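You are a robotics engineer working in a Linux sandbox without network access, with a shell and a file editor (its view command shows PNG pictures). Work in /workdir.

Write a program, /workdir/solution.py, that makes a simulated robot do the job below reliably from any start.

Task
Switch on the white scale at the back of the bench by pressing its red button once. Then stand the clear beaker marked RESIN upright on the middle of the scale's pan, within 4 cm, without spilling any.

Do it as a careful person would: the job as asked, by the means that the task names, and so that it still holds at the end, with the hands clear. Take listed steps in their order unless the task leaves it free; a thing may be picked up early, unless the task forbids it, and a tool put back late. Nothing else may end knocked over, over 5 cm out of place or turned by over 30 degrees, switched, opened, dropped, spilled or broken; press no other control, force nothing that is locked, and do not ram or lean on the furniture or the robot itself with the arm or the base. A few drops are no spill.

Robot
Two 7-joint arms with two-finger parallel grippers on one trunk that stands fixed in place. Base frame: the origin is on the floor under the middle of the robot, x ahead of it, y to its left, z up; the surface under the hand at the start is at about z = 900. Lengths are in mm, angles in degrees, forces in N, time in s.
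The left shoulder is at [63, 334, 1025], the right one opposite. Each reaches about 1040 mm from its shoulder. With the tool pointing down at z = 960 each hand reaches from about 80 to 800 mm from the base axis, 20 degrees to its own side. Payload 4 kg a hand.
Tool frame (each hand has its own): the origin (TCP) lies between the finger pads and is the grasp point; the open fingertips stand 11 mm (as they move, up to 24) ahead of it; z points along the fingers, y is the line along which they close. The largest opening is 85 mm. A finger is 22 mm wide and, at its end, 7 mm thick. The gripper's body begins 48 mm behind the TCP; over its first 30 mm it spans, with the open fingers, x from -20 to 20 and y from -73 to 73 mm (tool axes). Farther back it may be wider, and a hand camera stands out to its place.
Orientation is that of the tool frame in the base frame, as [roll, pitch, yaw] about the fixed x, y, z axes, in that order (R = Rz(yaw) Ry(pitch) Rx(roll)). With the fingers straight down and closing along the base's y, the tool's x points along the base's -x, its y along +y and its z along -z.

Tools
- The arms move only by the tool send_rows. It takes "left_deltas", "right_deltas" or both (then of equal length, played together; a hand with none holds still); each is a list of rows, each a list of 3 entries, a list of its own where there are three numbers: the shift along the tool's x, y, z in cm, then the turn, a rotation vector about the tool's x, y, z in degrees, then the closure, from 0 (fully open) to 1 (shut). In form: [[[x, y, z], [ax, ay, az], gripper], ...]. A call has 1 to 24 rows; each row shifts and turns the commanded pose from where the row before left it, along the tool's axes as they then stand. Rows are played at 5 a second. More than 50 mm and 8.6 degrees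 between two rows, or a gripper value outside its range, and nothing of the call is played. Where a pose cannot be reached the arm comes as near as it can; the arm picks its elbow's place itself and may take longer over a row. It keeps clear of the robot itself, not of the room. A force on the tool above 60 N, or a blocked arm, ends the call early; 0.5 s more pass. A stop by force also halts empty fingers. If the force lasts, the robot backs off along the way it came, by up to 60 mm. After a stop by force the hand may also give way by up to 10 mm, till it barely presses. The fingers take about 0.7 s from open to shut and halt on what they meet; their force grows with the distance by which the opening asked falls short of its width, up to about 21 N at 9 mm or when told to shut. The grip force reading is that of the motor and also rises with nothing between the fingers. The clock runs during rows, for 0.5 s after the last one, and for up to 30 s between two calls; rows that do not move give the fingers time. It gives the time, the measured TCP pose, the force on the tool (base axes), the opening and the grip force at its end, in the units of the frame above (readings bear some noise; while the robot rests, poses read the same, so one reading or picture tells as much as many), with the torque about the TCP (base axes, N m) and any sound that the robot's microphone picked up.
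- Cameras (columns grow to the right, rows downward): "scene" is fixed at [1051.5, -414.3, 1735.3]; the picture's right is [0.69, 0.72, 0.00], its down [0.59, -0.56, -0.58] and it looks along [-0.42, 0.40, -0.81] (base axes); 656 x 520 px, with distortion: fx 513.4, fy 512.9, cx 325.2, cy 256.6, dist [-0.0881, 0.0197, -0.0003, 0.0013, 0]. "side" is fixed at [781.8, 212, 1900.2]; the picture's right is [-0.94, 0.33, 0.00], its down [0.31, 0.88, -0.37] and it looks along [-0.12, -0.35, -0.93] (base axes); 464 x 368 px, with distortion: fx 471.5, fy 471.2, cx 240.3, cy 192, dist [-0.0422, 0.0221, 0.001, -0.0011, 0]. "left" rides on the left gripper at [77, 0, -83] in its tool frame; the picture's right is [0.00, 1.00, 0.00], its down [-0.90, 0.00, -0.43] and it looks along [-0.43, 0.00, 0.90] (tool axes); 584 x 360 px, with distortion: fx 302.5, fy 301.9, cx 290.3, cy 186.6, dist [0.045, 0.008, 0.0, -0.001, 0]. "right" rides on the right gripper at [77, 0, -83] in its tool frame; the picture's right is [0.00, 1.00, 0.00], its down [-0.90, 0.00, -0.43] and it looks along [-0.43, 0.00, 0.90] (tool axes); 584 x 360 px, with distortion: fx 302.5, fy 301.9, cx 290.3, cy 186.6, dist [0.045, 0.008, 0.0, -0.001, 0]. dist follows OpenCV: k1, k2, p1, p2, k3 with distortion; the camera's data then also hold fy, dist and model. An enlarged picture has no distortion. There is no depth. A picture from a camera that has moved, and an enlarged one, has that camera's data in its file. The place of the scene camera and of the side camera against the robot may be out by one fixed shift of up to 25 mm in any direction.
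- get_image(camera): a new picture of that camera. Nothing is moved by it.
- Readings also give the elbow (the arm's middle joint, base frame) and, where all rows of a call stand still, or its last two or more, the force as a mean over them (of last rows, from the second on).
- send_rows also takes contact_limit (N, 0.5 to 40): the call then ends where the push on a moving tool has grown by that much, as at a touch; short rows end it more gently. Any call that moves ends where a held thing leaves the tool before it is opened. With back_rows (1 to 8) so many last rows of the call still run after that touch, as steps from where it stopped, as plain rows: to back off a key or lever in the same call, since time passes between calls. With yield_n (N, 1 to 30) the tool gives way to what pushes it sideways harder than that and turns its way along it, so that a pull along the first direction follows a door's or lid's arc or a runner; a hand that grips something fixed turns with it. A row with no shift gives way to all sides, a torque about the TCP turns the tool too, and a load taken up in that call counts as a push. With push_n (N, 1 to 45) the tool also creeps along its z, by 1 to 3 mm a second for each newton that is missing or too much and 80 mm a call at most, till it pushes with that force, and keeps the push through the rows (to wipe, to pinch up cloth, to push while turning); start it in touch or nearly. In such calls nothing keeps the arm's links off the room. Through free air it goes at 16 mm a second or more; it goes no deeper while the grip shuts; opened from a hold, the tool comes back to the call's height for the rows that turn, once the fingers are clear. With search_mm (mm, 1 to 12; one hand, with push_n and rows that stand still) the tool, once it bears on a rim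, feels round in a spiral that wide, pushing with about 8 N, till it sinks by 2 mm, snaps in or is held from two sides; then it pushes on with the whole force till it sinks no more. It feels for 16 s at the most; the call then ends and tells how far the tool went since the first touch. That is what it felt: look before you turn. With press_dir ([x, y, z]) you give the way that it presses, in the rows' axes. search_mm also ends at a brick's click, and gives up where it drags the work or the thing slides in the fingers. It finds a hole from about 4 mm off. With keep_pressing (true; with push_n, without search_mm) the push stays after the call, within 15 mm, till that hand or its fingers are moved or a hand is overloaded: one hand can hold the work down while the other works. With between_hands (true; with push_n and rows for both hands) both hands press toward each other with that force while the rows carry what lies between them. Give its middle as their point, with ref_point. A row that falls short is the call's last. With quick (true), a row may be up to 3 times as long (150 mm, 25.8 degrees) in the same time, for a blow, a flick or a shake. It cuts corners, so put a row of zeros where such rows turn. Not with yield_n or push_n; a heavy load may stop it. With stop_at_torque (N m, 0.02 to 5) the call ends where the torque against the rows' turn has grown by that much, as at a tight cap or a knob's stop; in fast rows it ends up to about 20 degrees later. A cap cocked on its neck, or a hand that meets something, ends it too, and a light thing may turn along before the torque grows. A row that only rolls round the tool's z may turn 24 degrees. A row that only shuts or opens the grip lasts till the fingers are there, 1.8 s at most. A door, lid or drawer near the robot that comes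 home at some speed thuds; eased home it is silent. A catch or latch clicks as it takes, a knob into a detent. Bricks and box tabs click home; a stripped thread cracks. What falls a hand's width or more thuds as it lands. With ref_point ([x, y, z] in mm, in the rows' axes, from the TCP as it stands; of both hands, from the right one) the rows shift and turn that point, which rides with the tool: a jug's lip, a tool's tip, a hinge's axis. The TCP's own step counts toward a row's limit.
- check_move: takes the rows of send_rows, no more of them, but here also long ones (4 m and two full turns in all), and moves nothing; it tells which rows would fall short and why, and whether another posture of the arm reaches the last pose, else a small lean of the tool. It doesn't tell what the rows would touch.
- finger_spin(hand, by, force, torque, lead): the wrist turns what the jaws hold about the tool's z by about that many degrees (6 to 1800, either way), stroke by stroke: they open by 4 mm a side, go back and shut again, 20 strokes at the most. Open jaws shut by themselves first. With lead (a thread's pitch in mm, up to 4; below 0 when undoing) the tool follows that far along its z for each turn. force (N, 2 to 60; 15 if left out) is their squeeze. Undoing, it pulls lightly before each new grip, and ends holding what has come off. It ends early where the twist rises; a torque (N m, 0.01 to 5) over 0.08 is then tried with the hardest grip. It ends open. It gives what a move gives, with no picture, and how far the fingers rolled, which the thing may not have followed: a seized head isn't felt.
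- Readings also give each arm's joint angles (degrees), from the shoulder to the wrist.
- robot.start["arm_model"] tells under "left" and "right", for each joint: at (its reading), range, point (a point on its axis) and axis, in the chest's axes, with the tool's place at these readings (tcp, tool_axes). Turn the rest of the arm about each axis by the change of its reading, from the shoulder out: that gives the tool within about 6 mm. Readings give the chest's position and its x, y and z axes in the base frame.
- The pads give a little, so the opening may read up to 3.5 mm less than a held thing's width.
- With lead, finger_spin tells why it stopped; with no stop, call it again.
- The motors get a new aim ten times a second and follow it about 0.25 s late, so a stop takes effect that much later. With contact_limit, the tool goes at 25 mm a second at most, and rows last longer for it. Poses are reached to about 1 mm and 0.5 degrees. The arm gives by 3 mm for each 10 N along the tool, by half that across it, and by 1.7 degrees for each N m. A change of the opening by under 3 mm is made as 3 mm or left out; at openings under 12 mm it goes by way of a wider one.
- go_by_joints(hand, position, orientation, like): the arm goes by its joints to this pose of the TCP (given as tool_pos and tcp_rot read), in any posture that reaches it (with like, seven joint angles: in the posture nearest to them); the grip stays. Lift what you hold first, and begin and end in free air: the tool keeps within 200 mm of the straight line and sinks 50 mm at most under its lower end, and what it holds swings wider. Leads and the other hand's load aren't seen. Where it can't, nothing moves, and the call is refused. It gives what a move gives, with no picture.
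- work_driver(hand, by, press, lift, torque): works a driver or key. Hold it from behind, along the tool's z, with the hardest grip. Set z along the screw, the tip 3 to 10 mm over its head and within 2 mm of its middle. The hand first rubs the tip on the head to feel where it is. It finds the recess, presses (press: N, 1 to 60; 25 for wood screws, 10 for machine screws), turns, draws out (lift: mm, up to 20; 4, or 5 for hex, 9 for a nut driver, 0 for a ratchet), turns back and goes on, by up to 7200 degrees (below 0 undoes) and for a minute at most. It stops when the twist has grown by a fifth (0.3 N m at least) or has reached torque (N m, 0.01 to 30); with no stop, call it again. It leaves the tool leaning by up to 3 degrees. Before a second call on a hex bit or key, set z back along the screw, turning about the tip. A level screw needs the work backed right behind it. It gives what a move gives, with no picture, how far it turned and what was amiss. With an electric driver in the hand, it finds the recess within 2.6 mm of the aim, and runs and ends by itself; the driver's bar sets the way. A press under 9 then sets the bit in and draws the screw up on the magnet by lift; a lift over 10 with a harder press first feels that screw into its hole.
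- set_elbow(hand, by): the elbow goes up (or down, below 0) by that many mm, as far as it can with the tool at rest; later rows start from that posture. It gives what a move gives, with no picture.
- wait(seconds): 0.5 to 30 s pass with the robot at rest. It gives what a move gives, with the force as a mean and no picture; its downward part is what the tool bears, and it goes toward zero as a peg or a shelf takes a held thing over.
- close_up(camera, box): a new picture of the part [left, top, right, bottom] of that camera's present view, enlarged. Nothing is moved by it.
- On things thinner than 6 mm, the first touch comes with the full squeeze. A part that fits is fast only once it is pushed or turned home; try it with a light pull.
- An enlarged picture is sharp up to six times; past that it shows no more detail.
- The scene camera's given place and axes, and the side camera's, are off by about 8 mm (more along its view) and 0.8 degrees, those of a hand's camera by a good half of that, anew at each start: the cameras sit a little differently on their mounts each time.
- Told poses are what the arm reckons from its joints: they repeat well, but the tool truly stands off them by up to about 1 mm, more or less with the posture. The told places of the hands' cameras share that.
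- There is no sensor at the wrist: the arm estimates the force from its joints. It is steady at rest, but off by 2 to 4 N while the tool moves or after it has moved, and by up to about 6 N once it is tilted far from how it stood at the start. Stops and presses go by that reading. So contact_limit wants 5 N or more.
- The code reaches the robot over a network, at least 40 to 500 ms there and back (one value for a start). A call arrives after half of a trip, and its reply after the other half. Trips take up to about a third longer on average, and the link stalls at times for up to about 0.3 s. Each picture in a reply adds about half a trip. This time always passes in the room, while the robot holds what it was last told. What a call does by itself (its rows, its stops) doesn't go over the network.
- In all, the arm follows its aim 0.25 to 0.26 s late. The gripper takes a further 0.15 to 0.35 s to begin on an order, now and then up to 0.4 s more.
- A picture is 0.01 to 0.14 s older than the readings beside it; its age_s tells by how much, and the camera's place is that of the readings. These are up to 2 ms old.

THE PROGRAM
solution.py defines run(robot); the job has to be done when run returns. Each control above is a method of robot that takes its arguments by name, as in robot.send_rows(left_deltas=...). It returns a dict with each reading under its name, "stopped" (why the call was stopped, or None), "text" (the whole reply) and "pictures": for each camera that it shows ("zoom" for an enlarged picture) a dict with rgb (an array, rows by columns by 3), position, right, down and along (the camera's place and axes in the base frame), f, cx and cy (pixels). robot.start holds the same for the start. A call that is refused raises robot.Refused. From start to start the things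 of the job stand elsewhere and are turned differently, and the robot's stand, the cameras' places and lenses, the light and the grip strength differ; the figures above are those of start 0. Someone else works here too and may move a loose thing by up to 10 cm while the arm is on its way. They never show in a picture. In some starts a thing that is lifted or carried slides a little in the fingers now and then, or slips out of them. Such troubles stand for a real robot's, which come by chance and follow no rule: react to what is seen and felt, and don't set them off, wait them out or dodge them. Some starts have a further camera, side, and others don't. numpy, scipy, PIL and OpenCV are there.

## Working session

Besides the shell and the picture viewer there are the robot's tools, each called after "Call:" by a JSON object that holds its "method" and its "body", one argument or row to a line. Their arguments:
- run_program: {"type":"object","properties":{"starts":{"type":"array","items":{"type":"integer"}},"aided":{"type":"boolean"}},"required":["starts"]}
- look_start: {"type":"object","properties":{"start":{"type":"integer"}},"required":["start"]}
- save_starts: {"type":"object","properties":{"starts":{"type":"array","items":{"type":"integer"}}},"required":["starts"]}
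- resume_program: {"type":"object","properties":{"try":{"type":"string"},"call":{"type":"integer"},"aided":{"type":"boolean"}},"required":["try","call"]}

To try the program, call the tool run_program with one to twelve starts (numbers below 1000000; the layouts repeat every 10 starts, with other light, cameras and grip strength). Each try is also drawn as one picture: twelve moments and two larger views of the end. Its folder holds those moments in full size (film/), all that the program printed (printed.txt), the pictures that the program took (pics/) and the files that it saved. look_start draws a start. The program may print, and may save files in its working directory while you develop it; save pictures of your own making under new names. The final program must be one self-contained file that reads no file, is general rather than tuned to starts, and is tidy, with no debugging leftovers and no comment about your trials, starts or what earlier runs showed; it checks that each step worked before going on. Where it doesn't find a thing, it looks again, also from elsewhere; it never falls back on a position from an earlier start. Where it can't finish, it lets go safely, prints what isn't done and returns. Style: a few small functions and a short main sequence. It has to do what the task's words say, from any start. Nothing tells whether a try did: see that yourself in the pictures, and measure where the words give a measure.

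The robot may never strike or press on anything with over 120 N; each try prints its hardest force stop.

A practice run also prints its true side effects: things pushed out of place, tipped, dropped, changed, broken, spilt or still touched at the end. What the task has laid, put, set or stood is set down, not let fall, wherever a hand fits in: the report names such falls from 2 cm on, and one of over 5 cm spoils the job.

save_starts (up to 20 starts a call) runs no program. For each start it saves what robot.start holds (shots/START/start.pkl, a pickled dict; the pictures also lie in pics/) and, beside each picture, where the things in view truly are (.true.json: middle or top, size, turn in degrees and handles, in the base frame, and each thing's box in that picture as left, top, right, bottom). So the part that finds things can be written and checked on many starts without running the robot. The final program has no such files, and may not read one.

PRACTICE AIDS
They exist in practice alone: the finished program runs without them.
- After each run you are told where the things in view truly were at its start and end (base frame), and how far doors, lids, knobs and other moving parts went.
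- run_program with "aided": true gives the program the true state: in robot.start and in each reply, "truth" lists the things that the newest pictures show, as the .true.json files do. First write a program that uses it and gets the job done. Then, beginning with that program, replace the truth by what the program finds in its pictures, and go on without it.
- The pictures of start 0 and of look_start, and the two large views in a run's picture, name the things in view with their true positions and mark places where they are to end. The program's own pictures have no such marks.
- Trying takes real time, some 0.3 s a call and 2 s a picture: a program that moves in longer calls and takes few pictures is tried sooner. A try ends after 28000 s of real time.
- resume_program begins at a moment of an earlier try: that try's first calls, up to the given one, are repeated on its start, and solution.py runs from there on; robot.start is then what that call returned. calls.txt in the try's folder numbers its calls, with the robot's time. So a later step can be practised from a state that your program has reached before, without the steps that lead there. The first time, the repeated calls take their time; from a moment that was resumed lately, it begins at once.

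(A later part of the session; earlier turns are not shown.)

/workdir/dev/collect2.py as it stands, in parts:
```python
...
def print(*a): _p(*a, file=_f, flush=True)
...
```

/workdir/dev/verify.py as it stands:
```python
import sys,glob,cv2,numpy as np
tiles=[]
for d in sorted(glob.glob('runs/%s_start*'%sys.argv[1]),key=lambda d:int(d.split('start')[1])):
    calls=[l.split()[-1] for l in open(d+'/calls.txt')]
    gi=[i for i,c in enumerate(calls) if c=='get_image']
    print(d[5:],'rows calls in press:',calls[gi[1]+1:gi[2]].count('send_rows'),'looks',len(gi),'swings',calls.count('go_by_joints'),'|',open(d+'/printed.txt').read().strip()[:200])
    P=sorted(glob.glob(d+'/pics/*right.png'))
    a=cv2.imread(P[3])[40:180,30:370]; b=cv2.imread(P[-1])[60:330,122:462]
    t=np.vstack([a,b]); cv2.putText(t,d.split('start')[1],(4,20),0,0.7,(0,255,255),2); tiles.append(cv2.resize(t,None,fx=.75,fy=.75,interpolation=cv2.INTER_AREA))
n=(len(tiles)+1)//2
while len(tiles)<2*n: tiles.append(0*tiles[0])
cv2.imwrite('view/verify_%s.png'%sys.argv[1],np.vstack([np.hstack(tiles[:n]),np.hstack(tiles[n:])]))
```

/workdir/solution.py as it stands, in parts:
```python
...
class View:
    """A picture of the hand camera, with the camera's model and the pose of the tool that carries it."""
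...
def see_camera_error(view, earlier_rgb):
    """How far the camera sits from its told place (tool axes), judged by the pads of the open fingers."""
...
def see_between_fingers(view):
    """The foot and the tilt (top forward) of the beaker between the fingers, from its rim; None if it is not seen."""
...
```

View /workdir/view/verify_017.png

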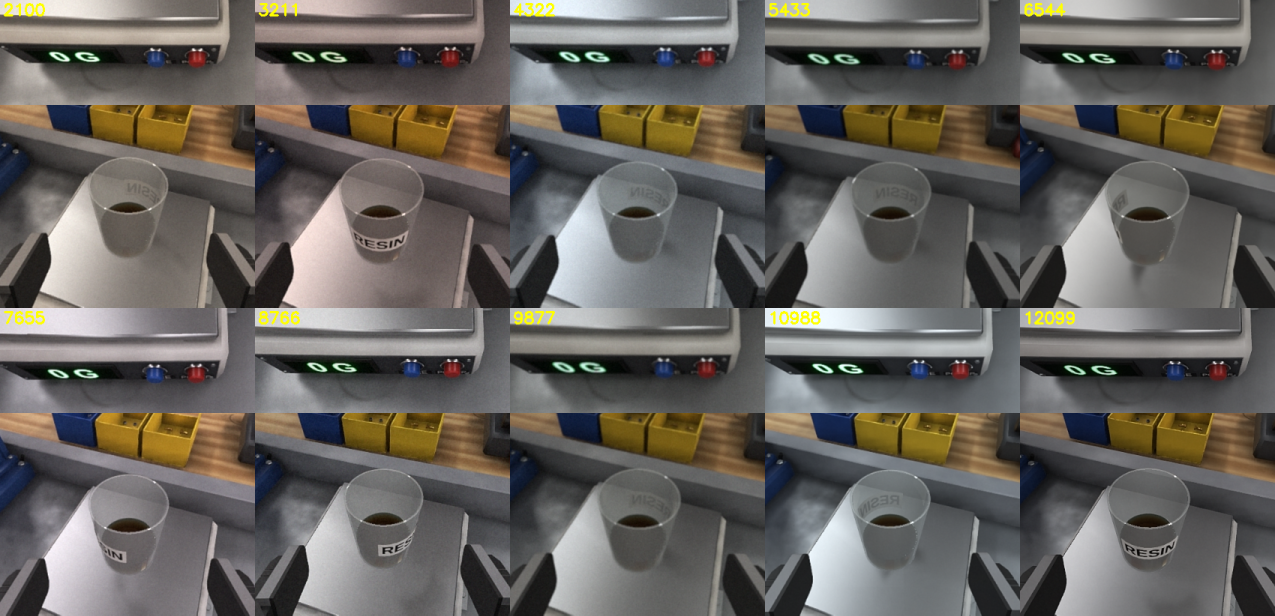

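Call:
{"method": "run_program", "body": {
  "starts": [20130,31241,42352,53463,64574,75685,86796,97807,108918,119029,500000,777773]
}}

```text
start 20130: the program ran to its end; ended at 90 s after 57 calls; force stops 0; side effects: none; picture: runs/018_start20130/film.png
truly, at the start (base frame, mm): parts scale power button middle [832.0, -120.0, 942.0], slid to -0.0 (shut 0.0, open 4.0); resin cup middle [668.0, 64.0, 950.0], turned 17.0 degrees; parts scale pan top [955.0, -40.0, 973.0], turned -90.0 degrees; yellow valve spring retainer middle [580.0, 320.0, 955.0], slid to -0.0 (shut 0.0, open 16.0); brake disc middle [580.0, -223.0, 902.0], turned -90.0 degrees; valve spring middle [580.0, 320.0, 917.0], turned 90.0 degrees; blue valve spring retainer middle [655.0, 320.0, 955.0], slid to -0.0 (shut 0.0, open 16.0); finished parts bin middle [650.0, -53.0, 937.0], turned -90.0 degrees; valve spring middle [655.0, 320.0, 917.0], turned 90.0 degrees
truly, at the end (base frame, mm): parts scale power button middle [832.0, -120.0, 942.0], slid to -0.0 (shut 0.0, open 4.0); resin cup middle [960.0, -40.0, 1023.0], turned 67.0 degrees; parts scale pan top [955.0, -40.0, 973.0], turned -90.0 degrees; parts scale tare button middle [832.0, -80.0, 942.0], slid to -0.0 (shut 0.0, open 4.0); finished parts bin middle [650.0, -53.0, 937.0], turned -90.0 degrees; centre nut middle [790.0, -340.0, 1004.0], turned 90.0 degrees; spring tester lever middle [911.0, 238.0, 1291.0], turned to -0.0 degrees (shut 0.0, open 70.0); spring tester ram middle [935.0, 300.0, 1157.0], slid to -0.0 (shut 0.0, open 75.0); brake disc middle [580.0, -223.0, 902.0], turned -90.0 degrees; spring tester zero button middle [843.0, 260.0, 924.0], slid to -0.0 (shut 0.0, open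 4.0); screwdriver middle [350.0, 850.0, 912.0], turned -80.0 degrees; red valve spring retainer middle [730.0, 320.0, 955.0], slid to -0.0 (shut 0.0, open 16.0)
truly, parts that move: parts scale power button slides from 0 (shut) to 4 (open) mm: -0 at the start, -0 to 3.7 on the way, -0 at the end; yellow valve spring retainer slides from 0 (shut) to 16 (open) mm: -0 at the start, -0 to -0 on the way, -0 at the end; blue valve spring retainer slides from 0 (shut) to 16 (open) mm: -0 at the start, -0 to -0 on the way, -0 at the end; parts scale tare button slides from 0 (shut) to 4 (open) mm: -0 at the start, -0 to -0 on the way, -0 at the end; spring tester zero button slides from 0 (shut) to 4 (open) mm: -0 at the start, -0 to -0 on the way, -0 at the end; red valve spring retainer slides from 0 (shut) to 16 (open) mm: -0 at the start, -0 to -0 on the way, -0 at the end; red hub bearing slides from 0 (shut) to 14 (open) mm: 0 at the start, 0 to 0 on the way, 0 at the end; spring tester lever turns from 0 (shut) to 70 (open) degrees: -0 at the start, -0 to -0 on the way, -0 at the end
Done: the scale is on and the beaker stands on the middle of its pan.

start 31241: the program ran to its end; ended at 98 s after 63 calls; force stops 0; side effects: none; picture: runs/018_start31241/film.png
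truly, at the start (base frame, mm): parts scale power button middle [833.0, -70.0, 942.0], slid to -0.0 (shut 0.0, open 4.0); resin cup middle [452.0, 184.0, 950.0], turned -37.0 degrees; parts scale pan top [955.0, 10.0, 973.0], turned -90.0 degrees; brake disc middle [503.0, -270.0, 902.0], turned -90.0 degrees; finished parts bin middle [573.0, -100.0, 937.0], turned -90.0 degrees; yellow valve spring retainer middle [580.0, 370.0, 955.0], slid to -0.0 (shut 0.0, open 16.0); valve spring middle [580.0, 370.0, 917.0], turned 90.0 degrees
truly, at the end (base frame, mm): parts scale power button middle [833.0, -70.0, 942.0], slid to -0.0 (shut 0.0, open 4.0); resin cup middle [957.0, 10.0, 1023.0], turned -71.0 degrees; parts scale pan top [955.0, 10.0, 973.0], turned -90.0 degrees; parts scale tare button middle [833.0, -30.0, 942.0], slid to -0.0 (shut 0.0, open 4.0); centre nut middle [790.0, -290.0, 1004.0], turned 90.0 degrees; finished parts bin middle [573.0, -100.0, 937.0], turned -90.0 degrees; spring tester lever middle [911.0, 288.0, 1291.0], turned to -0.0 degrees (shut 0.0, open 70.0); spring tester ram middle [935.0, 350.0, 1157.0], slid to -0.0 (shut 0.0, open 75.0); spring tester zero button middle [843.0, 310.0, 924.0], slid to -0.0 (shut 0.0, open 4.0); screwdriver middle [350.0, 900.0, 912.0], turned -80.0 degrees
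truly, parts that move: parts scale power button slides from 0 (shut) to 4 (open) mm: -0 at the start, -0 to 3.3 on the way, -0 at the end; yellow valve spring retainer slides from 0 (shut) to 16 (open) mm: -0 at the start, -0 to -0 on the way, -0 at the end; parts scale tare button slides from 0 (shut) to 4 (open) mm: -0 at the start, -0 to -0 on the way, -0 at the end; spring tester zero button slides from 0 (shut) to 4 (open) mm: -0 at the start, -0 to -0 on the way, -0 at the end; red valve spring retainer slides from 0 (shut) to 16 (open) mm: -0 at the start, -0 to -0 on the way, -0 at the end; blue valve spring retainer slides from 0 (shut) to 16 (open) mm: -0 at the start, -0 to -0 on the way, -0 at the end; red hub bearing slides from 0 (shut) to 14 (open) mm: 0 at the start, 0 to 0 on the way, 0 at the end; gold hub bearing slides from 0 (shut) to 14 (open) mm: 0 at the start, 0 to 0 on the way, 0 at the end
Done: the scale is on and the beaker stands on the middle of its pan.

start 42352: the program ran to its end; ended at 97 s after 66 calls; force stops 0; side effects: none; picture: runs/018_start42352/film.png
truly, at the start (base frame, mm): parts scale power button middle [783.0, -120.0, 942.0], slid to -0.0 (shut 0.0, open 4.0); resin cup middle [324.0, 300.0, 950.0], turned 127.0 degrees; parts scale pan top [905.0, -40.0, 973.0], turned -90.0 degrees; yellow valve spring retainer middle [530.0, 320.0, 955.0], slid to -0.0 (shut 0.0, open 16.0); valve spring middle [530.0, 320.0, 917.0], turned 90.0 degrees; blue valve spring retainer middle [605.0, 320.0, 955.0], slid to -0.0 (shut 0.0, open 16.0); valve spring middle [605.0, 320.0, 917.0], turned 90.0 degrees; red hub bearing middle [580.0, 430.0, 934.0], slid to 0.0 (shut 0.0, open 14.0); red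 valve spring retainer middle [680.0, 320.0, 955.0], slid to -0.0 (shut 0.0, open 16.0); finished parts bin middle [561.0, -150.0, 937.0], turned -90.0 degrees; wheel hub middle [580.0, 430.0, 914.0], turned 90.0 degrees; brake disc middle [491.0, -320.0, 902.0], turned -90.0 degrees; valve spring middle [680.0, 320.0, 917.0], turned 90.0 degrees; gold hub bearing middle [540.0, 550.0, 934.0], slid to 0.0 (shut 0.0, open 14.0); wheel hub middle [540.0, 550.0, 914.0], turned 90.0 degrees
truly, at the end (base frame, mm): resin cup middle [907.0, -42.0, 1023.0], turned 74.0 degrees; parts scale pan top [905.0, -40.0, 973.0], turned -90.0 degrees; centre nut middle [740.0, -340.0, 1004.0], turned 90.0 degrees; finished parts bin middle [561.0, -150.0, 937.0], turned -90.0 degrees; spring tester lever middle [861.0, 238.0, 1291.0], turned to -0.0 degrees (shut 0.0, open 70.0); spring tester ram middle [885.0, 300.0, 1157.0], slid to -0.0 (shut 0.0, open 75.0); spring tester zero button middle [793.0, 260.0, 924.0], slid to -0.0 (shut 0.0, open 4.0); screwdriver middle [300.0, 850.0, 912.0], turned -80.0 degrees; gold hub bearing middle [540.0, 550.0, 934.0], slid to 0.0 (shut 0.0, open 14.0)
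truly, parts that move: parts scale power button slides from 0 (shut) to 4 (open) mm: -0 at the start, -0 to 3.8 on the way, -0 at the end; yellow valve spring retainer slides from 0 (shut) to 16 (open) mm: -0 at the start, -0 to -0 on the way, -0 at the end; blue valve spring retainer slides from 0 (shut) to 16 (open) mm: -0 at the start, -0 to -0 on the way, -0 at the end; red hub bearing slides from 0 (shut) to 14 (open) mm: 0 at the start, 0 to 0 on the way, 0 at the end; red valve spring retainer slides from 0 (shut) to 16 (open) mm: -0 at the start, -0 to -0 on the way, -0 at the end; gold hub bearing slides from 0 (shut) to 14 (open) mm: 0 at the start, 0 to 0 on the way, 0 at the end; parts scale tare button slides from 0 (shut) to 4 (open) mm: -0 at the start, -0 to -0 on the way, -0 at the end; spring tester zero button slides from 0 (shut) to 4 (open) mm: -0 at the start, -0 to -0 on the way, -0 at the end
Done: the scale is on and the beaker stands on the middle of its pan.

start 53463: the program ran to its end; ended at 86 s after 58 calls; force stops 0; side effects: none; picture: runs/018_start53463/film.png
truly, at the start (base frame, mm): parts scale power button middle [833.0, -170.0, 942.0], slid to -0.0 (shut 0.0, open 4.0); resin cup middle [675.0, 7.0, 950.0], turned 106.0 degrees; parts scale pan top [955.0, -90.0, 973.0], turned -90.0 degrees; yellow valve spring retainer middle [580.0, 270.0, 955.0], slid to -0.0 (shut 0.0, open 16.0); finished parts bin middle [575.0, -200.0, 937.0], turned -90.0 degrees; brake disc middle [505.0, -370.0, 902.0], turned -90.0 degrees; valve spring middle [580.0, 270.0, 917.0], turned 90.0 degrees; blue valve spring retainer middle [655.0, 270.0, 955.0], slid to -0.0 (shut 0.0, open 16.0)
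truly, at the end (base frame, mm): parts scale power button middle [833.0, -170.0, 942.0], slid to -0.0 (shut 0.0, open 4.0); resin cup middle [960.0, -87.0, 1023.0], turned 92.0 degrees; parts scale pan top [955.0, -90.0, 973.0], turned -90.0 degrees; parts scale tare button middle [833.0, -130.0, 942.0], slid to -0.0 (shut 0.0, open 4.0); centre nut middle [790.0, -390.0, 1004.0], turned 90.0 degrees; spring tester lever middle [911.0, 188.0, 1291.0], turned to -0.0 degrees (shut 0.0, open 70.0); finished parts bin middle [575.0, -200.0, 937.0], turned -90.0 degrees; spring tester ram middle [935.0, 250.0, 1157.0], slid to -0.0 (shut 0.0, open 75.0); spring tester zero button middle [843.0, 210.0, 924.0], slid to -0.0 (shut 0.0, open 4.0); screwdriver middle [350.0, 800.0, 912.0], turned -80.0 degrees; red valve spring retainer middle [730.0, 270.0, 955.0], slid to -0.0 (shut 0.0, open 16.0)
truly, parts that move: parts scale power button slides from 0 (shut) to 4 (open) mm: -0 at the start, -0 to 3.7 on the way, -0 at the end; yellow valve spring retainer slides from 0 (shut) to 16 (open) mm: -0 at the start, -0 to -0 on the way, -0 at the end; blue valve spring retainer slides from 0 (shut) to 16 (open) mm: -0 at the start, -0 to -0 on the way, -0 at the end; parts scale tare button slides from 0 (shut) to 4 (open) mm: -0 at the start, -0 to -0 on the way, -0 at the end; spring tester zero button slides from 0 (shut) to 4 (open) mm: -0 at the start, -0 to -0 on the way, -0 at the end; red valve spring retainer slides from 0 (shut) to 16 (open) mm: -0 at the start, -0 to -0 on the way, -0 at the end; spring tester lever turns from 0 (shut) to 70 (open) degrees: -0 at the start, -0 to -0 on the way, -0 at the end; red hub bearing slides from 0 (shut) to 14 (open) mm: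 0 at the start, 0 to 0 on the way, 0 at the end
Done: the scale is on and the beaker stands on the middle of its pan.

start 64574: the program ran to its end; ended at 122 s after 61 calls; force stops 0; side effects: none; picture: runs/018_start64574/film.png
truly, at the start (base frame, mm): parts scale power button middle [833.0, -70.0, 942.0], slid to -0.0 (shut 0.0, open 4.0); resin cup middle [655.0, 264.0, 950.0], turned -140.0 degrees; parts scale pan top [955.0, 10.0, 973.0], turned -90.0 degrees; brake disc middle [580.0, -145.0, 902.0], turned -90.0 degrees; yellow valve spring retainer middle [580.0, 370.0, 955.0], slid to -0.0 (shut 0.0, open 16.0); finished parts bin middle [650.0, 25.0, 937.0], turned -90.0 degrees; valve spring middle [580.0, 370.0, 917.0], turned 90.0 degrees; blue valve spring retainer middle [655.0, 370.0, 955.0], slid to -0.0 (shut 0.0, open 16.0)
truly, at the end (base frame, mm): parts scale power button middle [833.0, -70.0, 942.0], slid to -0.0 (shut 0.0, open 4.0); resin cup middle [957.0, 7.0, 1023.0], turned -165.0 degrees; parts scale pan top [955.0, 10.0, 973.0], turned -90.0 degrees; parts scale tare button middle [833.0, -30.0, 942.0], slid to -0.0 (shut 0.0, open 4.0); finished parts bin middle [650.0, 25.0, 937.0], turned -90.0 degrees; centre nut middle [790.0, -290.0, 1004.0], turned 90.0 degrees; spring tester lever middle [911.0, 288.0, 1291.0], turned to -0.0 degrees (shut 0.0, open 70.0); brake disc middle [580.0, -145.0, 902.0], turned -90.0 degrees; spring tester ram middle [935.0, 350.0, 1157.0], slid to -0.0 (shut 0.0, open 75.0); spring tester zero button middle [843.0, 310.0, 924.0], slid to -0.0 (shut 0.0, open 4.0); screwdriver middle [350.0, 900.0, 912.0], turned -80.0 degrees
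truly, parts that move: parts scale power button slides from 0 (shut) to 4 (open) mm: -0 at the start, -0 to 3.2 on the way, -0 at the end; yellow valve spring retainer slides from 0 (shut) to 16 (open) mm: -0 at the start, -0 to -0 on the way, -0 at the end; blue valve spring retainer slides from 0 (shut) to 16 (open) mm: -0 at the start, -0 to -0 on the way, -0 at the end; parts scale tare button slides from 0 (shut) to 4 (open) mm: -0 at the start, -0 to -0 on the way, -0 at the end; spring tester zero button slides from 0 (shut) to 4 (open) mm: -0 at the start, -0 to -0 on the way, -0 at the end; red valve spring retainer slides from 0 (shut) to 16 (open) mm: -0 at the start, -0 to -0 on the way, -0 at the end; red hub bearing slides from 0 (shut) to 14 (open) mm: 0 at the start, 0 to 0 on the way, 0 at the end; spring tester lever turns from 0 (shut) to 70 (open) degrees: -0 at the start, -0 to -0 on the way, -0 at the end
Done: the scale is on and the beaker stands on the middle of its pan.

start 75685: the program ran to its end; ended at 107 s after 60 calls; force stops 0; side effects: none; picture: runs/018_start75685/film.png
truly, at the start (base frame, mm): parts scale power button middle [732.0, -120.0, 942.0], slid to -0.0 (shut 0.0, open 4.0); resin cup middle [460.0, 173.0, 950.0], turned -91.0 degrees; parts scale pan top [855.0, -40.0, 973.0], turned -90.0 degrees; finished parts bin middle [487.0, -150.0, 937.0], turned -90.0 degrees; brake disc middle [417.0, -320.0, 902.0], turned -90.0 degrees; yellow valve spring retainer middle [480.0, 320.0, 955.0], slid to -0.0 (shut 0.0, open 16.0); valve spring middle [480.0, 320.0, 917.0], turned 90.0 degrees; blue valve spring retainer middle [555.0, 320.0, 955.0], slid to -0.0 (shut 0.0, open 16.0);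 centre nut middle [690.0, -340.0, 1004.0], turned 90.0 degrees; valve spring middle [555.0, 320.0, 917.0], turned 90.0 degrees; red valve spring retainer middle [630.0, 320.0, 955.0], slid to -0.0 (shut 0.0, open 16.0); red hub bearing middle [530.0, 430.0, 934.0], slid to 0.0 (shut 0.0, open 14.0); valve spring middle [630.0, 320.0, 917.0], turned 90.0 degrees; wheel hub middle [530.0, 430.0, 914.0], turned 90.0 degrees; parts scale tare button middle [732.0, -80.0, 942.0], slid to -0.0 (shut 0.0, open 4.0)
truly, at the end (base frame, mm): parts scale power button middle [732.0, -120.0, 942.0], slid to -0.0 (shut 0.0, open 4.0); resin cup middle [861.0, -41.0, 1023.0], turned -122.0 degrees; parts scale pan top [855.0, -40.0, 973.0], turned -90.0 degrees; parts scale tare button middle [732.0, -80.0, 942.0], slid to -0.0 (shut 0.0, open 4.0); centre nut middle [690.0, -340.0, 1004.0], turned 90.0 degrees; finished parts bin middle [487.0, -150.0, 937.0], turned -90.0 degrees; spring tester lever middle [811.0, 238.0, 1291.0], turned to -0.0 degrees (shut 0.0, open 70.0); spring tester ram middle [835.0, 300.0, 1157.0], slid to -0.0 (shut 0.0, open 75.0); spring tester zero button middle [743.0, 260.0, 924.0], slid to -0.0 (shut 0.0, open 4.0); screwdriver middle [250.0, 850.0, 912.0], turned -80.0 degrees; gold hub bearing middle [490.0, 550.0, 934.0], slid to 0.0 (shut 0.0, open 14.0); wheel hub middle [490.0, 550.0, 914.0], turned 90.0 degrees
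truly, parts that move: parts scale power button slides from 0 (shut) to 4 (open) mm: -0 at the start, -0 to 4 on the way, -0 at the end; yellow valve spring retainer slides from 0 (shut) to 16 (open) mm: -0 at the start, -0 to -0 on the way, -0 at the end; blue valve spring retainer slides from 0 (shut) to 16 (open) mm: -0 at the start, -0 to -0 on the way, -0 at the end; red valve spring retainer slides from 0 (shut) to 16 (open) mm: -0 at the start, -0 to -0 on the way, -0 at the end; red hub bearing slides from 0 (shut) to 14 (open) mm: 0 at the start, 0 to 0 on the way, 0 at the end; parts scale tare button slides from 0 (shut) to 4 (open) mm: -0 at the start, -0 to -0 on the way, -0 at the end; gold hub bearing slides from 0 (shut) to 14 (open) mm: 0 at the start, 0 to 0 on the way, 0 at the end; spring tester zero button slides from 0 (shut) to 4 (open) mm: -0 at the start, -0 to -0 on the way, -0 at the end
Done: the scale is on and the beaker stands on the middle of its pan.

start 86796: the program ran to its end; ended at 102 s after 63 calls; force stops 0; side effects: none; picture: runs/018_start86796/film.png
truly, at the start (base frame, mm): parts scale power button middle [732.0, -170.0, 942.0], slid to -0.0 (shut 0.0, open 4.0); resin cup middle [416.0, 366.0, 950.0], turned -1.0 degrees; parts scale pan top [855.0, -90.0, 973.0], turned -90.0 degrees; brake disc middle [480.0, -261.0, 902.0], turned -90.0 degrees; yellow valve spring retainer middle [480.0, 270.0, 955.0], slid to -0.0 (shut 0.0, open 16.0); finished parts bin middle [550.0, -91.0, 937.0], turned -90.0 degrees; valve spring middle [480.0, 270.0, 917.0], turned 90.0 degrees; blue valve spring retainer middle [555.0, 270.0, 955.0], slid to -0.0 (shut 0.0, open 16.0); valve spring middle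 [555.0, 270.0, 917.0], turned 90.0 degrees; centre nut middle [690.0, -390.0, 1004.0], turned 90.0 degrees; red valve spring retainer middle [630.0, 270.0, 955.0], slid to -0.0 (shut 0.0, open 16.0); parts scale tare button middle [732.0, -130.0, 942.0], slid to -0.0 (shut 0.0, open 4.0); red hub bearing middle [530.0, 380.0, 934.0], slid to 0.0 (shut 0.0, open 14.0); valve spring middle [630.0, 270.0, 917.0], turned 90.0 degrees; wheel hub middle [530.0, 380.0, 914.0], turned 90.0 degrees
truly, at the end (base frame, mm): parts scale power button middle [732.0, -170.0, 942.0], slid to -0.0 (shut 0.0, open 4.0); resin cup middle [857.0, -91.0, 1023.0], turned -33.0 degrees; parts scale pan top [855.0, -90.0, 973.0], turned -90.0 degrees; parts scale tare button middle [732.0, -130.0, 942.0], slid to -0.0 (shut 0.0, open 4.0); finished parts bin middle [550.0, -91.0, 937.0], turned -90.0 degrees; centre nut middle [690.0, -390.0, 1004.0], turned 90.0 degrees; spring tester lever middle [811.0, 188.0, 1291.0], turned to -0.0 degrees (shut 0.0, open 70.0); screwdriver middle [250.0, 800.0, 912.0], turned -80.0 degrees; brake disc middle [480.0, -261.0, 902.0], turned -90.0 degrees; spring tester ram middle [835.0, 250.0, 1157.0], slid to -0.0 (shut 0.0, open 75.0); spring tester zero button middle [743.0, 210.0, 924.0], slid to -0.0 (shut 0.0, open 4.0); gold hub bearing middle [490.0, 500.0, 934.0], slid to 0.0 (shut 0.0, open 14.0); wheel bearing middle [500.0, 770.0, 906.0], turned -90.0 degrees; red valve spring retainer middle [630.0, 270.0, 955.0], slid to -0.0 (shut 0.0, open 16.0); wheel hub middle [490.0, 500.0, 914.0], turned 90.0 degrees
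truly, parts that move: parts scale power button slides from 0 (shut) to 4 (open) mm: -0 at the start, -0 to 3.4 on the way, -0 at the end; yellow valve spring retainer slides from 0 (shut) to 16 (open) mm: -0 at the start, -0 to -0 on the way, -0 at the end; blue valve spring retainer slides from 0 (shut) to 16 (open) mm: -0 at the start, -0 to -0 on the way, -0 at the end; red valve spring retainer slides from 0 (shut) to 16 (open) mm: -0 at the start, -0 to -0 on the way, -0 at the end; parts scale tare button slides from 0 (shut) to 4 (open) mm: -0 at the start, -0 to -0 on the way, -0 at the end; red hub bearing slides from 0 (shut) to 14 (open) mm: 0 at the start, 0 to 0 on the way, 0 at the end; gold hub bearing slides from 0 (shut) to 14 (open) mm: 0 at the start, 0 to 0 on the way, 0 at the end; spring tester zero button slides from 0 (shut) to 4 (open) mm: -0 at the start, -0 to -0 on the way, -0 at the end
Done: the scale is on and the beaker stands on the middle of its pan.

start 97807: the program ran to its end; ended at 100 s after 63 calls; force stops 0; side effects: none; picture: runs/018_start97807/film.png
truly, at the start (base frame, mm): parts scale power button middle [782.0, -120.0, 942.0], slid to -0.0 (shut 0.0, open 4.0); resin cup middle [377.0, 239.0, 950.0], turned 121.0 degrees; parts scale pan top [905.0, -40.0, 973.0], turned -90.0 degrees; brake disc middle [530.0, -208.0, 902.0], turned -90.0 degrees; yellow valve spring retainer middle [530.0, 320.0, 955.0], slid to -0.0 (shut 0.0, open 16.0); finished parts bin middle [600.0, -38.0, 937.0], turned -90.0 degrees; valve spring middle [530.0, 320.0, 917.0], turned 90.0 degrees; blue valve spring retainer middle [605.0, 320.0, 955.0], slid to -0.0 (shut 0.0, open 16.0); valve spring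 middle [605.0, 320.0, 917.0], turned 90.0 degrees
truly, at the end (base frame, mm): parts scale power button middle [782.0, -120.0, 942.0], slid to -0.0 (shut 0.0, open 4.0); resin cup middle [908.0, -38.0, 1023.0], turned 79.0 degrees; parts scale pan top [905.0, -40.0, 973.0], turned -90.0 degrees; parts scale tare button middle [782.0, -80.0, 942.0], slid to -0.0 (shut 0.0, open 4.0); finished parts bin middle [600.0, -38.0, 937.0], turned -90.0 degrees; centre nut middle [740.0, -340.0, 1004.0], turned 90.0 degrees; spring tester lever middle [861.0, 238.0, 1291.0], turned to -0.0 degrees (shut 0.0, open 70.0); spring tester ram middle [885.0, 300.0, 1157.0], slid to -0.0 (shut 0.0, open 75.0); brake disc middle [530.0, -208.0, 902.0], turned -90.0 degrees; spring tester zero button middle [793.0, 260.0, 924.0], slid to -0.0 (shut 0.0, open 4.0); screwdriver middle [300.0, 850.0, 912.0], turned -80.0 degrees; gold hub bearing middle [540.0, 550.0, 934.0], slid to 0.0 (shut 0.0, open 14.0); red valve spring retainer middle [680.0, 320.0, 955.0], slid to -0.0 (shut 0.0, open 16.0)
truly, parts that move: parts scale power button slides from 0 (shut) to 4 (open) mm: -0 at the start, -0 to 4 on the way, -0 at the end; yellow valve spring retainer slides from 0 (shut) to 16 (open) mm: -0 at the start, -0 to -0 on the way, -0 at the end; blue valve spring retainer slides from 0 (shut) to 16 (open) mm: -0 at the start, -0 to -0 on the way, -0 at the end; gold hub bearing slides from 0 (shut) to 14 (open) mm: 0 at the start, 0 to 0 on the way, 0 at the end; parts scale tare button slides from 0 (shut) to 4 (open) mm: -0 at the start, -0 to -0 on the way, -0 at the end; spring tester zero button slides from 0 (shut) to 4 (open) mm: -0 at the start, -0 to -0 on the way, -0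 at the end; red valve spring retainer slides from 0 (shut) to 16 (open) mm: -0 at the start, -0 to -0 on the way, -0 at the end; red hub bearing slides from 0 (shut) to 14 (open) mm: 0 at the start, 0 to 0 on the way, 0 at the end
Done: the scale is on and the beaker stands on the middle of its pan.

start 108918: the program ran to its end; ended at 98 s after 60 calls; force stops 0; side effects: none; picture: runs/018_start108918/film.png
truly, at the start (base frame, mm): parts scale power button middle [783.0, -120.0, 942.0], slid to -0.0 (shut 0.0, open 4.0); resin cup middle [592.0, 218.0, 950.0], turned 161.0 degrees; parts scale pan top [905.0, -40.0, 973.0], turned -90.0 degrees; yellow valve spring retainer middle [530.0, 320.0, 955.0], slid to -0.0 (shut 0.0, open 16.0); valve spring middle [530.0, 320.0, 917.0], turned 90.0 degrees; blue valve spring retainer middle [605.0, 320.0, 955.0], slid to -0.0 (shut 0.0, open 16.0); brake disc middle [530.0, -287.0, 902.0], turned -90.0 degrees; finished parts bin middle [600.0, -117.0, 937.0], turned -90.0 degrees; valve spring middle [605.0, 320.0, 917.0], turned 90.0 degrees; red valve spring retainer middle [680.0, 320.0, 955.0], slid to -0.0 (shut 0.0, open 16.0)
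truly, at the end (base frame, mm): parts scale power button middle [783.0, -120.0, 942.0], slid to -0.0 (shut 0.0, open 4.0); resin cup middle [904.0, -40.0, 1023.0], turned 134.0 degrees; parts scale pan top [905.0, -40.0, 973.0], turned -90.0 degrees; parts scale tare button middle [783.0, -80.0, 942.0], slid to -0.0 (shut 0.0, open 4.0); finished parts bin middle [600.0, -117.0, 937.0], turned -90.0 degrees; centre nut middle [740.0, -340.0, 1004.0], turned 90.0 degrees; spring tester lever middle [861.0, 238.0, 1291.0], turned to -0.0 degrees (shut 0.0, open 70.0); spring tester ram middle [885.0, 300.0, 1157.0], slid to -0.0 (shut 0.0, open 75.0); spring tester zero button middle [793.0, 260.0, 924.0], slid to -0.0 (shut 0.0, open 4.0); screwdriver middle [300.0, 850.0, 912.0], turned -80.0 degrees; brake disc middle [530.0, -287.0, 902.0], turned -90.0 degrees; gold hub bearing middle [540.0, 550.0, 934.0], slid to 0.0 (shut 0.0, open 14.0); red valve spring retainer middle [680.0, 320.0, 955.0], slid to -0.0 (shut 0.0, open 16.0)
truly, parts that move: parts scale power button slides from 0 (shut) to 4 (open) mm: -0 at the start, -0 to 3.5 on the way, -0 at the end; yellow valve spring retainer slides from 0 (shut) to 16 (open) mm: -0 at the start, -0 to -0 on the way, -0 at the end; blue valve spring retainer slides from 0 (shut) to 16 (open) mm: -0 at the start, -0 to -0 on the way, -0 at the end; red valve spring retainer slides from 0 (shut) to 16 (open) mm: -0 at the start, -0 to -0 on the way, -0 at the end; gold hub bearing slides from 0 (shut) to 14 (open) mm: 0 at the start, 0 to 0 on the way, 0 at the end; parts scale tare button slides from 0 (shut) to 4 (open) mm: -0 at the start, -0 to -0 on the way, -0 at the end; spring tester zero button slides from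 0 (shut) to 4 (open) mm: -0 at the start, -0 to -0 on the way, -0 at the end; red hub bearing slides from 0 (shut) to 14 (open) mm: 0 at the start, 0 to 0 on the way, 0 at the end
Done: the scale is on and the beaker stands on the middle of its pan.

start 119029: the program ran to its end; ended at 102 s after 66 calls; force stops 0; side effects: none; picture: runs/018_start119029/film.png
truly, at the start (base frame, mm): parts scale power button middle [832.0, -120.0, 942.0], slid to -0.0 (shut 0.0, open 4.0); resin cup middle [337.0, 250.0, 950.0], turned -23.0 degrees; parts scale pan top [955.0, -40.0, 973.0], turned -90.0 degrees; brake disc middle [580.0, -143.0, 902.0], turned -90.0 degrees; yellow valve spring retainer middle [580.0, 320.0, 955.0], slid to -0.0 (shut 0.0, open 16.0); finished parts bin middle [650.0, 27.0, 937.0], turned -90.0 degrees; brake disc middle [590.0, -443.0, 902.0], turned -90.0 degrees; valve spring middle [580.0, 320.0, 917.0], turned 90.0 degrees; blue valve spring retainer middle [655.0, 320.0, 955.0], slid to -0.0 (shut 0.0, open 16.0); centre nut middle [790.0, -340.0, 1004.0], turned 90.0 degrees; valve spring middle [655.0, 320.0, 917.0], turned 90.0 degrees
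truly, at the end (base frame, mm): parts scale power button middle [832.0, -120.0, 942.0], slid to -0.0 (shut 0.0, open 4.0); resin cup middle [957.0, -40.0, 1023.0], turned -63.0 degrees; parts scale pan top [955.0, -40.0, 973.0], turned -90.0 degrees; parts scale tare button middle [832.0, -80.0, 942.0], slid to -0.0 (shut 0.0, open 4.0); centre nut middle [790.0, -340.0, 1004.0], turned 90.0 degrees; finished parts bin middle [650.0, 27.0, 937.0], turned -90.0 degrees; spring tester lever middle [911.0, 238.0, 1291.0], turned to -0.0 degrees (shut 0.0, open 70.0); brake disc middle [580.0, -143.0, 902.0], turned -90.0 degrees; spring tester ram middle [935.0, 300.0, 1157.0], slid to -0.0 (shut 0.0, open 75.0); spring tester zero button middle [843.0, 260.0, 924.0], slid to -0.0 (shut 0.0, open 4.0); red valve spring retainer middle [730.0, 320.0, 955.0], slid to -0.0 (shut 0.0, open 16.0)
truly, parts that move: parts scale power button slides from 0 (shut) to 4 (open) mm: -0 at the start, -0 to 4 on the way, -0 at the end; yellow valve spring retainer slides from 0 (shut) to 16 (open) mm: -0 at the start, -0 to -0 on the way, -0 at the end; blue valve spring retainer slides from 0 (shut) to 16 (open) mm: -0 at the start, -0 to -0 on the way, -0 at the end; parts scale tare button slides from 0 (shut) to 4 (open) mm: -0 at the start, -0 to -0 on the way, -0 at the end; spring tester zero button slides from 0 (shut) to 4 (open) mm: -0 at the start, -0 to -0 on the way, -0 at the end; red valve spring retainer slides from 0 (shut) to 16 (open) mm: -0 at the start, -0 to -0 on the way, -0 at the end; red hub bearing slides from 0 (shut) to 14 (open) mm: 0 at the start, 0 to 0 on the way, 0 at the end; gold hub bearing slides from 0 (shut) to 14 (open) mm: 0 at the start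, 0 to 0 on the way, 0 at the end
Done: the scale is on and the beaker stands on the middle of its pan.

start 500000: the program ran to its end; ended at 90 s after 61 calls; force stops 0; side effects: none; picture: runs/018_start500000/film.png
truly, at the start (base frame, mm): parts scale power button middle [832.0, -120.0, 942.0], slid to -0.0 (shut 0.0, open 4.0); resin cup middle [668.0, 64.0, 950.0], turned 17.0 degrees; parts scale pan top [955.0, -40.0, 973.0], turned -90.0 degrees; brake disc middle [580.0, -223.0, 902.0], turned -90.0 degrees; yellow valve spring retainer middle [580.0, 320.0, 955.0], slid to -0.0 (shut 0.0, open 16.0); valve spring middle [580.0, 320.0, 917.0], turned 90.0 degrees; finished parts bin middle [650.0, -53.0, 937.0], turned -90.0 degrees; blue valve spring retainer middle [655.0, 320.0, 955.0], slid to -0.0 (shut 0.0, open 16.0)
truly, at the end (base frame, mm): parts scale power button middle [832.0, -120.0, 942.0], slid to -0.0 (shut 0.0, open 4.0); resin cup middle [957.0, -42.0, 1023.0], turned 69.0 degrees; parts scale pan top [955.0, -40.0, 973.0], turned -90.0 degrees; parts scale tare button middle [832.0, -80.0, 942.0], slid to -0.0 (shut 0.0, open 4.0); finished parts bin middle [650.0, -53.0, 937.0], turned -90.0 degrees; centre nut middle [790.0, -340.0, 1004.0], turned 90.0 degrees; spring tester lever middle [911.0, 238.0, 1291.0], turned to -0.0 degrees (shut 0.0, open 70.0); brake disc middle [580.0, -223.0, 902.0], turned -90.0 degrees; spring tester ram middle [935.0, 300.0, 1157.0], slid to -0.0 (shut 0.0, open 75.0); spring tester zero button middle [843.0, 260.0, 924.0], slid to -0.0 (shut 0.0, open 4.0)
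truly, parts that move: parts scale power button slides from 0 (shut) to 4 (open) mm: -0 at the start, -0 to 3.3 on the way, -0 at the end; yellow valve spring retainer slides from 0 (shut) to 16 (open) mm: -0 at the start, -0 to -0 on the way, -0 at the end; blue valve spring retainer slides from 0 (shut) to 16 (open) mm: -0 at the start, -0 to -0 on the way, -0 at the end; parts scale tare button slides from 0 (shut) to 4 (open) mm: -0 at the start, -0 to -0 on the way, -0 at the end; spring tester zero button slides from 0 (shut) to 4 (open) mm: -0 at the start, -0 to -0 on the way, -0 at the end; red valve spring retainer slides from 0 (shut) to 16 (open) mm: -0 at the start, -0 to -0 on the way, -0 at the end; red hub bearing slides from 0 (shut) to 14 (open) mm: 0 at the start, 0 to 0 on the way, 0 at the end; spring tester lever turns from 0 (shut) to 70 (open) degrees: -0 at the start, -0 to -0 on the way, -0 at the end
Done: the scale is on and the beaker stands on the middle of its pan.

start 777773: the program ran to its end; ended at 100 s after 61 calls; force stops 0; side effects: none; picture: runs/018_start777773/film.png
truly, at the start (base frame, mm): parts scale power button middle [833.0, -170.0, 942.0], slid to -0.0 (shut 0.0, open 4.0); resin cup middle [675.0, 7.0, 950.0], turned 106.0 degrees; parts scale pan top [955.0, -90.0, 973.0], turned -90.0 degrees; yellow valve spring retainer middle [580.0, 270.0, 955.0], slid to -0.0 (shut 0.0, open 16.0); valve spring middle [580.0, 270.0, 917.0], turned 90.0 degrees; finished parts bin middle [575.0, -200.0, 937.0], turned -90.0 degrees; brake disc middle [505.0, -370.0, 902.0], turned -90.0 degrees; blue valve spring retainer middle [655.0, 270.0, 955.0], slid to -0.0 (shut 0.0, open 16.0);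 valve spring middle [655.0, 270.0, 917.0], turned 90.0 degrees; red hub bearing middle [630.0, 380.0, 934.0], slid to 0.0 (shut 0.0, open 14.0)
truly, at the end (base frame, mm): parts scale power button middle [833.0, -170.0, 942.0], slid to -0.0 (shut 0.0, open 4.0); resin cup middle [963.0, -90.0, 1023.0], turned 93.0 degrees; parts scale pan top [955.0, -90.0, 973.0], turned -90.0 degrees; parts scale tare button middle [833.0, -130.0, 942.0], slid to -0.0 (shut 0.0, open 4.0); centre nut middle [790.0, -390.0, 1004.0], turned 90.0 degrees; spring tester lever middle [911.0, 188.0, 1291.0], turned to -0.0 degrees (shut 0.0, open 70.0); finished parts bin middle [575.0, -200.0, 937.0], turned -90.0 degrees; spring tester ram middle [935.0, 250.0, 1157.0], slid to -0.0 (shut 0.0, open 75.0); spring tester zero button middle [843.0, 210.0, 924.0], slid to -0.0 (shut 0.0, open 4.0); screwdriver middle [350.0, 800.0, 912.0], turned -80.0 degrees; red valve spring retainer middle [730.0, 270.0, 955.0], slid to -0.0 (shut 0.0, open 16.0)
truly, parts that move: parts scale power button slides from 0 (shut) to 4 (open) mm: -0 at the start, -0 to 3.4 on the way, -0 at the end; yellow valve spring retainer slides from 0 (shut) to 16 (open) mm: -0 at the start, -0 to -0 on the way, -0 at the end; blue valve spring retainer slides from 0 (shut) to 16 (open) mm: -0 at the start, -0 to -0 on the way, -0 at the end; red hub bearing slides from 0 (shut) to 14 (open) mm: 0 at the start, 0 to 0 on the way, 0 at the end; parts scale tare button slides from 0 (shut) to 4 (open) mm: -0 at the start, -0 to -0 on the way, -0 at the end; spring tester zero button slides from 0 (shut) to 4 (open) mm: -0 at the start, -0 to -0 on the way, -0 at the end; red valve spring retainer slides from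 0 (shut) to 16 (open) mm: -0 at the start, -0 to -0 on the way, -0 at the end; spring tester lever turns from 0 (shut) to 70 (open) degrees: -0 at the start, -0 to -0 on the way, -0 at the end
Done: the scale is on and the beaker stands on the middle of its pan.
```

```bash
cd /workdir && python dev/verify.py 018 | cut -c1-75; cat runs/018_start20130/pics/004_right.json; echo; cat > dev/slides.py <<'E'
import sys,glob,json,cv2,numpy as np
from multiprocessing import Pool
sys.path.insert(0,'dev'); import main as m
C=np.array([[0,1,0],[-0.9032,0,-0.4293],[-0.4293,0,0.9032]]).T
def load(p,err):
    j=json.load(open(p[:-4]+'.json')); pic={k:(np.array(v) if isinstance(v,list) else v) for k,v in j.items()}
    pic['rgb']=cv2.imread(p)[...,::-1].copy()
    A=np.column_stack([pic[n] for n in('right','down','along')])@np.linalg.inv(C)
    return m.View(pic,pic['position']-A@[77,0,-83],A,err)
def one(d):
    P=sorted(glob.glob(d+'/pics/*right.png'))
    err=m.see_camera_error(load(P[1],np.zeros(3)),load(P[0],np.zeros(3)).rgb)
    out=[]
    for p in P[10:-1]:
        v=load(p,err); r=m.see_between_fingers(v)
        out.append(None if r is None else (round(float(v.tool[2]-r[0][2])),round(float(r[1]))))
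    return d[5:],out
if __name__=='__main__':
    for r in Pool(4).map(one,sorted(glob.glob('runs/017_*')+glob.glob('runs/018_*'))): print(*r)
E
python dev/slides.py; cmp solution.py runs/018_start20130/solution.py && echo same
```

```text
018_start20130 rows calls in press: 5 looks 16 swings 5 | Done: the scale i
018_start31241 rows calls in press: 5 looks 18 swings 5 | Done: the scale i
018_start42352 rows calls in press: 5 looks 19 swings 5 | Done: the scale i
018_start53463 rows calls in press: 5 looks 16 swings 5 | Done: the scale i
018_start64574 rows calls in press: 6 looks 17 swings 5 | Done: the scale i
018_start75685 rows calls in press: 5 looks 17 swings 5 | Done: the scale i
018_start86796 rows calls in press: 5 looks 18 swings 5 | Done: the scale i
018_start97807 rows calls in press: 5 looks 18 swings 5 | Done: the scale i
018_start108918 rows calls in press: 5 looks 17 swings 5 | Done: the scale 
018_start119029 rows calls in press: 5 looks 19 swings 5 | Done: the scale 
018_start500000 rows calls in press: 5 looks 17 swings 5 | Done: the scale 
018_start777773 rows calls in press: 5 looks 17 swings 5 | Done: the scale 
{"position": [496.8, -175.1, 1277.3], "right": [0.1741, -0.9847, -0.0033], "down": [-0.81, -0.1412, -0.5691], "along": [0.5599, 0.1017, -0.8223], "f": 302.5, "cx": 290.3, "cy": 186.6, "fy": 301.9, "dist": [0.045, 0.008, 0.0, -0.001, 0], "model": "radial", "age_s": 0.128}
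017_start10988 [(50, 0), (49, 1), (51, -2), (50, 0), (50, -1), (50, -1), (50, -1)]
017_start12099 [(50, 3), (57, 1), (57, 1), (58, 1), (57, 0), (57, 1), (56, 2), (56, 2), (56, 2)]
017_start2100 [(50, 0), (50, 0), (50, -1), (50, -1), (50, 0), (50, -1)]
017_start3211 [(50, 1), (62, -1), (59, 4), (61, 0), (60, 3), (60, 2), (60, 2), (60, 2)]
017_start4322 [(51, -2), (51, -1), (51, -1), (50, -1), (51, -2), (50, -1), (50, -1), (50, -1), (50, -1)]
017_start5433 [(50, 0), (50, 0), (50, -1), (50, -1), (50, -1), (50, 0)]
017_start6544 [(50, -2), (62, 1), (61, 1), (62, 0), (62, 0), (61, 1), (61, 1), (62, -1)]
017_start7655 [(51, 0), (51, 0), (51, 0), (51, 0), (51, 0), (51, -1), (51, -1)]
017_start8766 [(51, -1), (51, -2), (51, -2), (51, -1), (51, -2), (51, -2), (51, -2), (51, -2)]
017_start9877 [(51, -1), (51, -2), (51, -1), (50, 2), (51, -1), (51, -1), (51, -1), (51, -1)]
018_start108918 [(52, -1), (51, -1), (52, -2), (51, -1), (52, -1), (51, -1), (52, -1)]
018_start119029 [(52, -1), (51, 1), (64, 1), (63, 1), (63, 0), (62, 1), (63, 0), (63, 0), (63, 0)]
018_start20130 [(48, 2), (50, 0), (49, 1), (49, 1), (49, 1), (49, 1)]
018_start31241 [(50, 1), (44, 1), (44, 1), (44, 1), (44, 2), (44, 1), (44, 1), (44, 1)]
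018_start42352 [(51, 1), (51, 1), (50, 2), (49, 2), (50, 0), (50, 0), (50, 0), (50, 0), (50, -1)]
018_start500000 [(49, 3), (63, 11), (65, 2), (59, 0), (59, 2), (59, 2), (59, 1)]
018_start53463 [(49, 1), (49, 1), (49, 0), (49, 0), (49, 3), (49, 0)]
018_start64574 [(51, 0), (50, 0), (50, -1), (50, -1), (50, -1), (50, -1), (50, 0)]
018_start75685 [(50, 1), (49, 0), (49, 0), (49, 1), (49, 0), (49, 0), (49, 0)]
018_start777773 [(49, 1), (67, -2), (67, -1), (66, 0), (66, 2), (66, 1), (66, 0)]
018_start86796 [(50, 3), (50, 1), (50, 3), (50, 1), (51, 1), (50, 1), (50, 1), (50, 1)]
018_start97807 [(50, -1), (50, -3), (49, -1), (50, -2), (49, 0), (49, -1), (50, -1), (49, 0)]
same
```

View /workdir/view/verify_018.png

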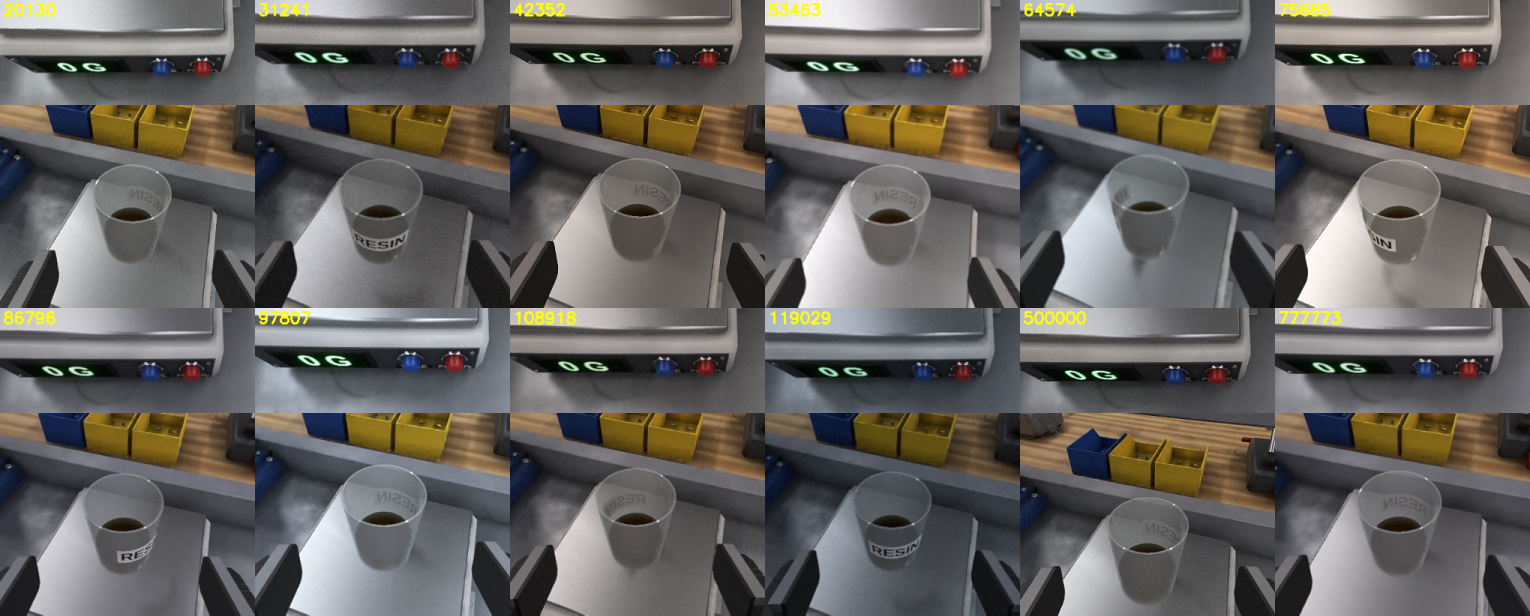

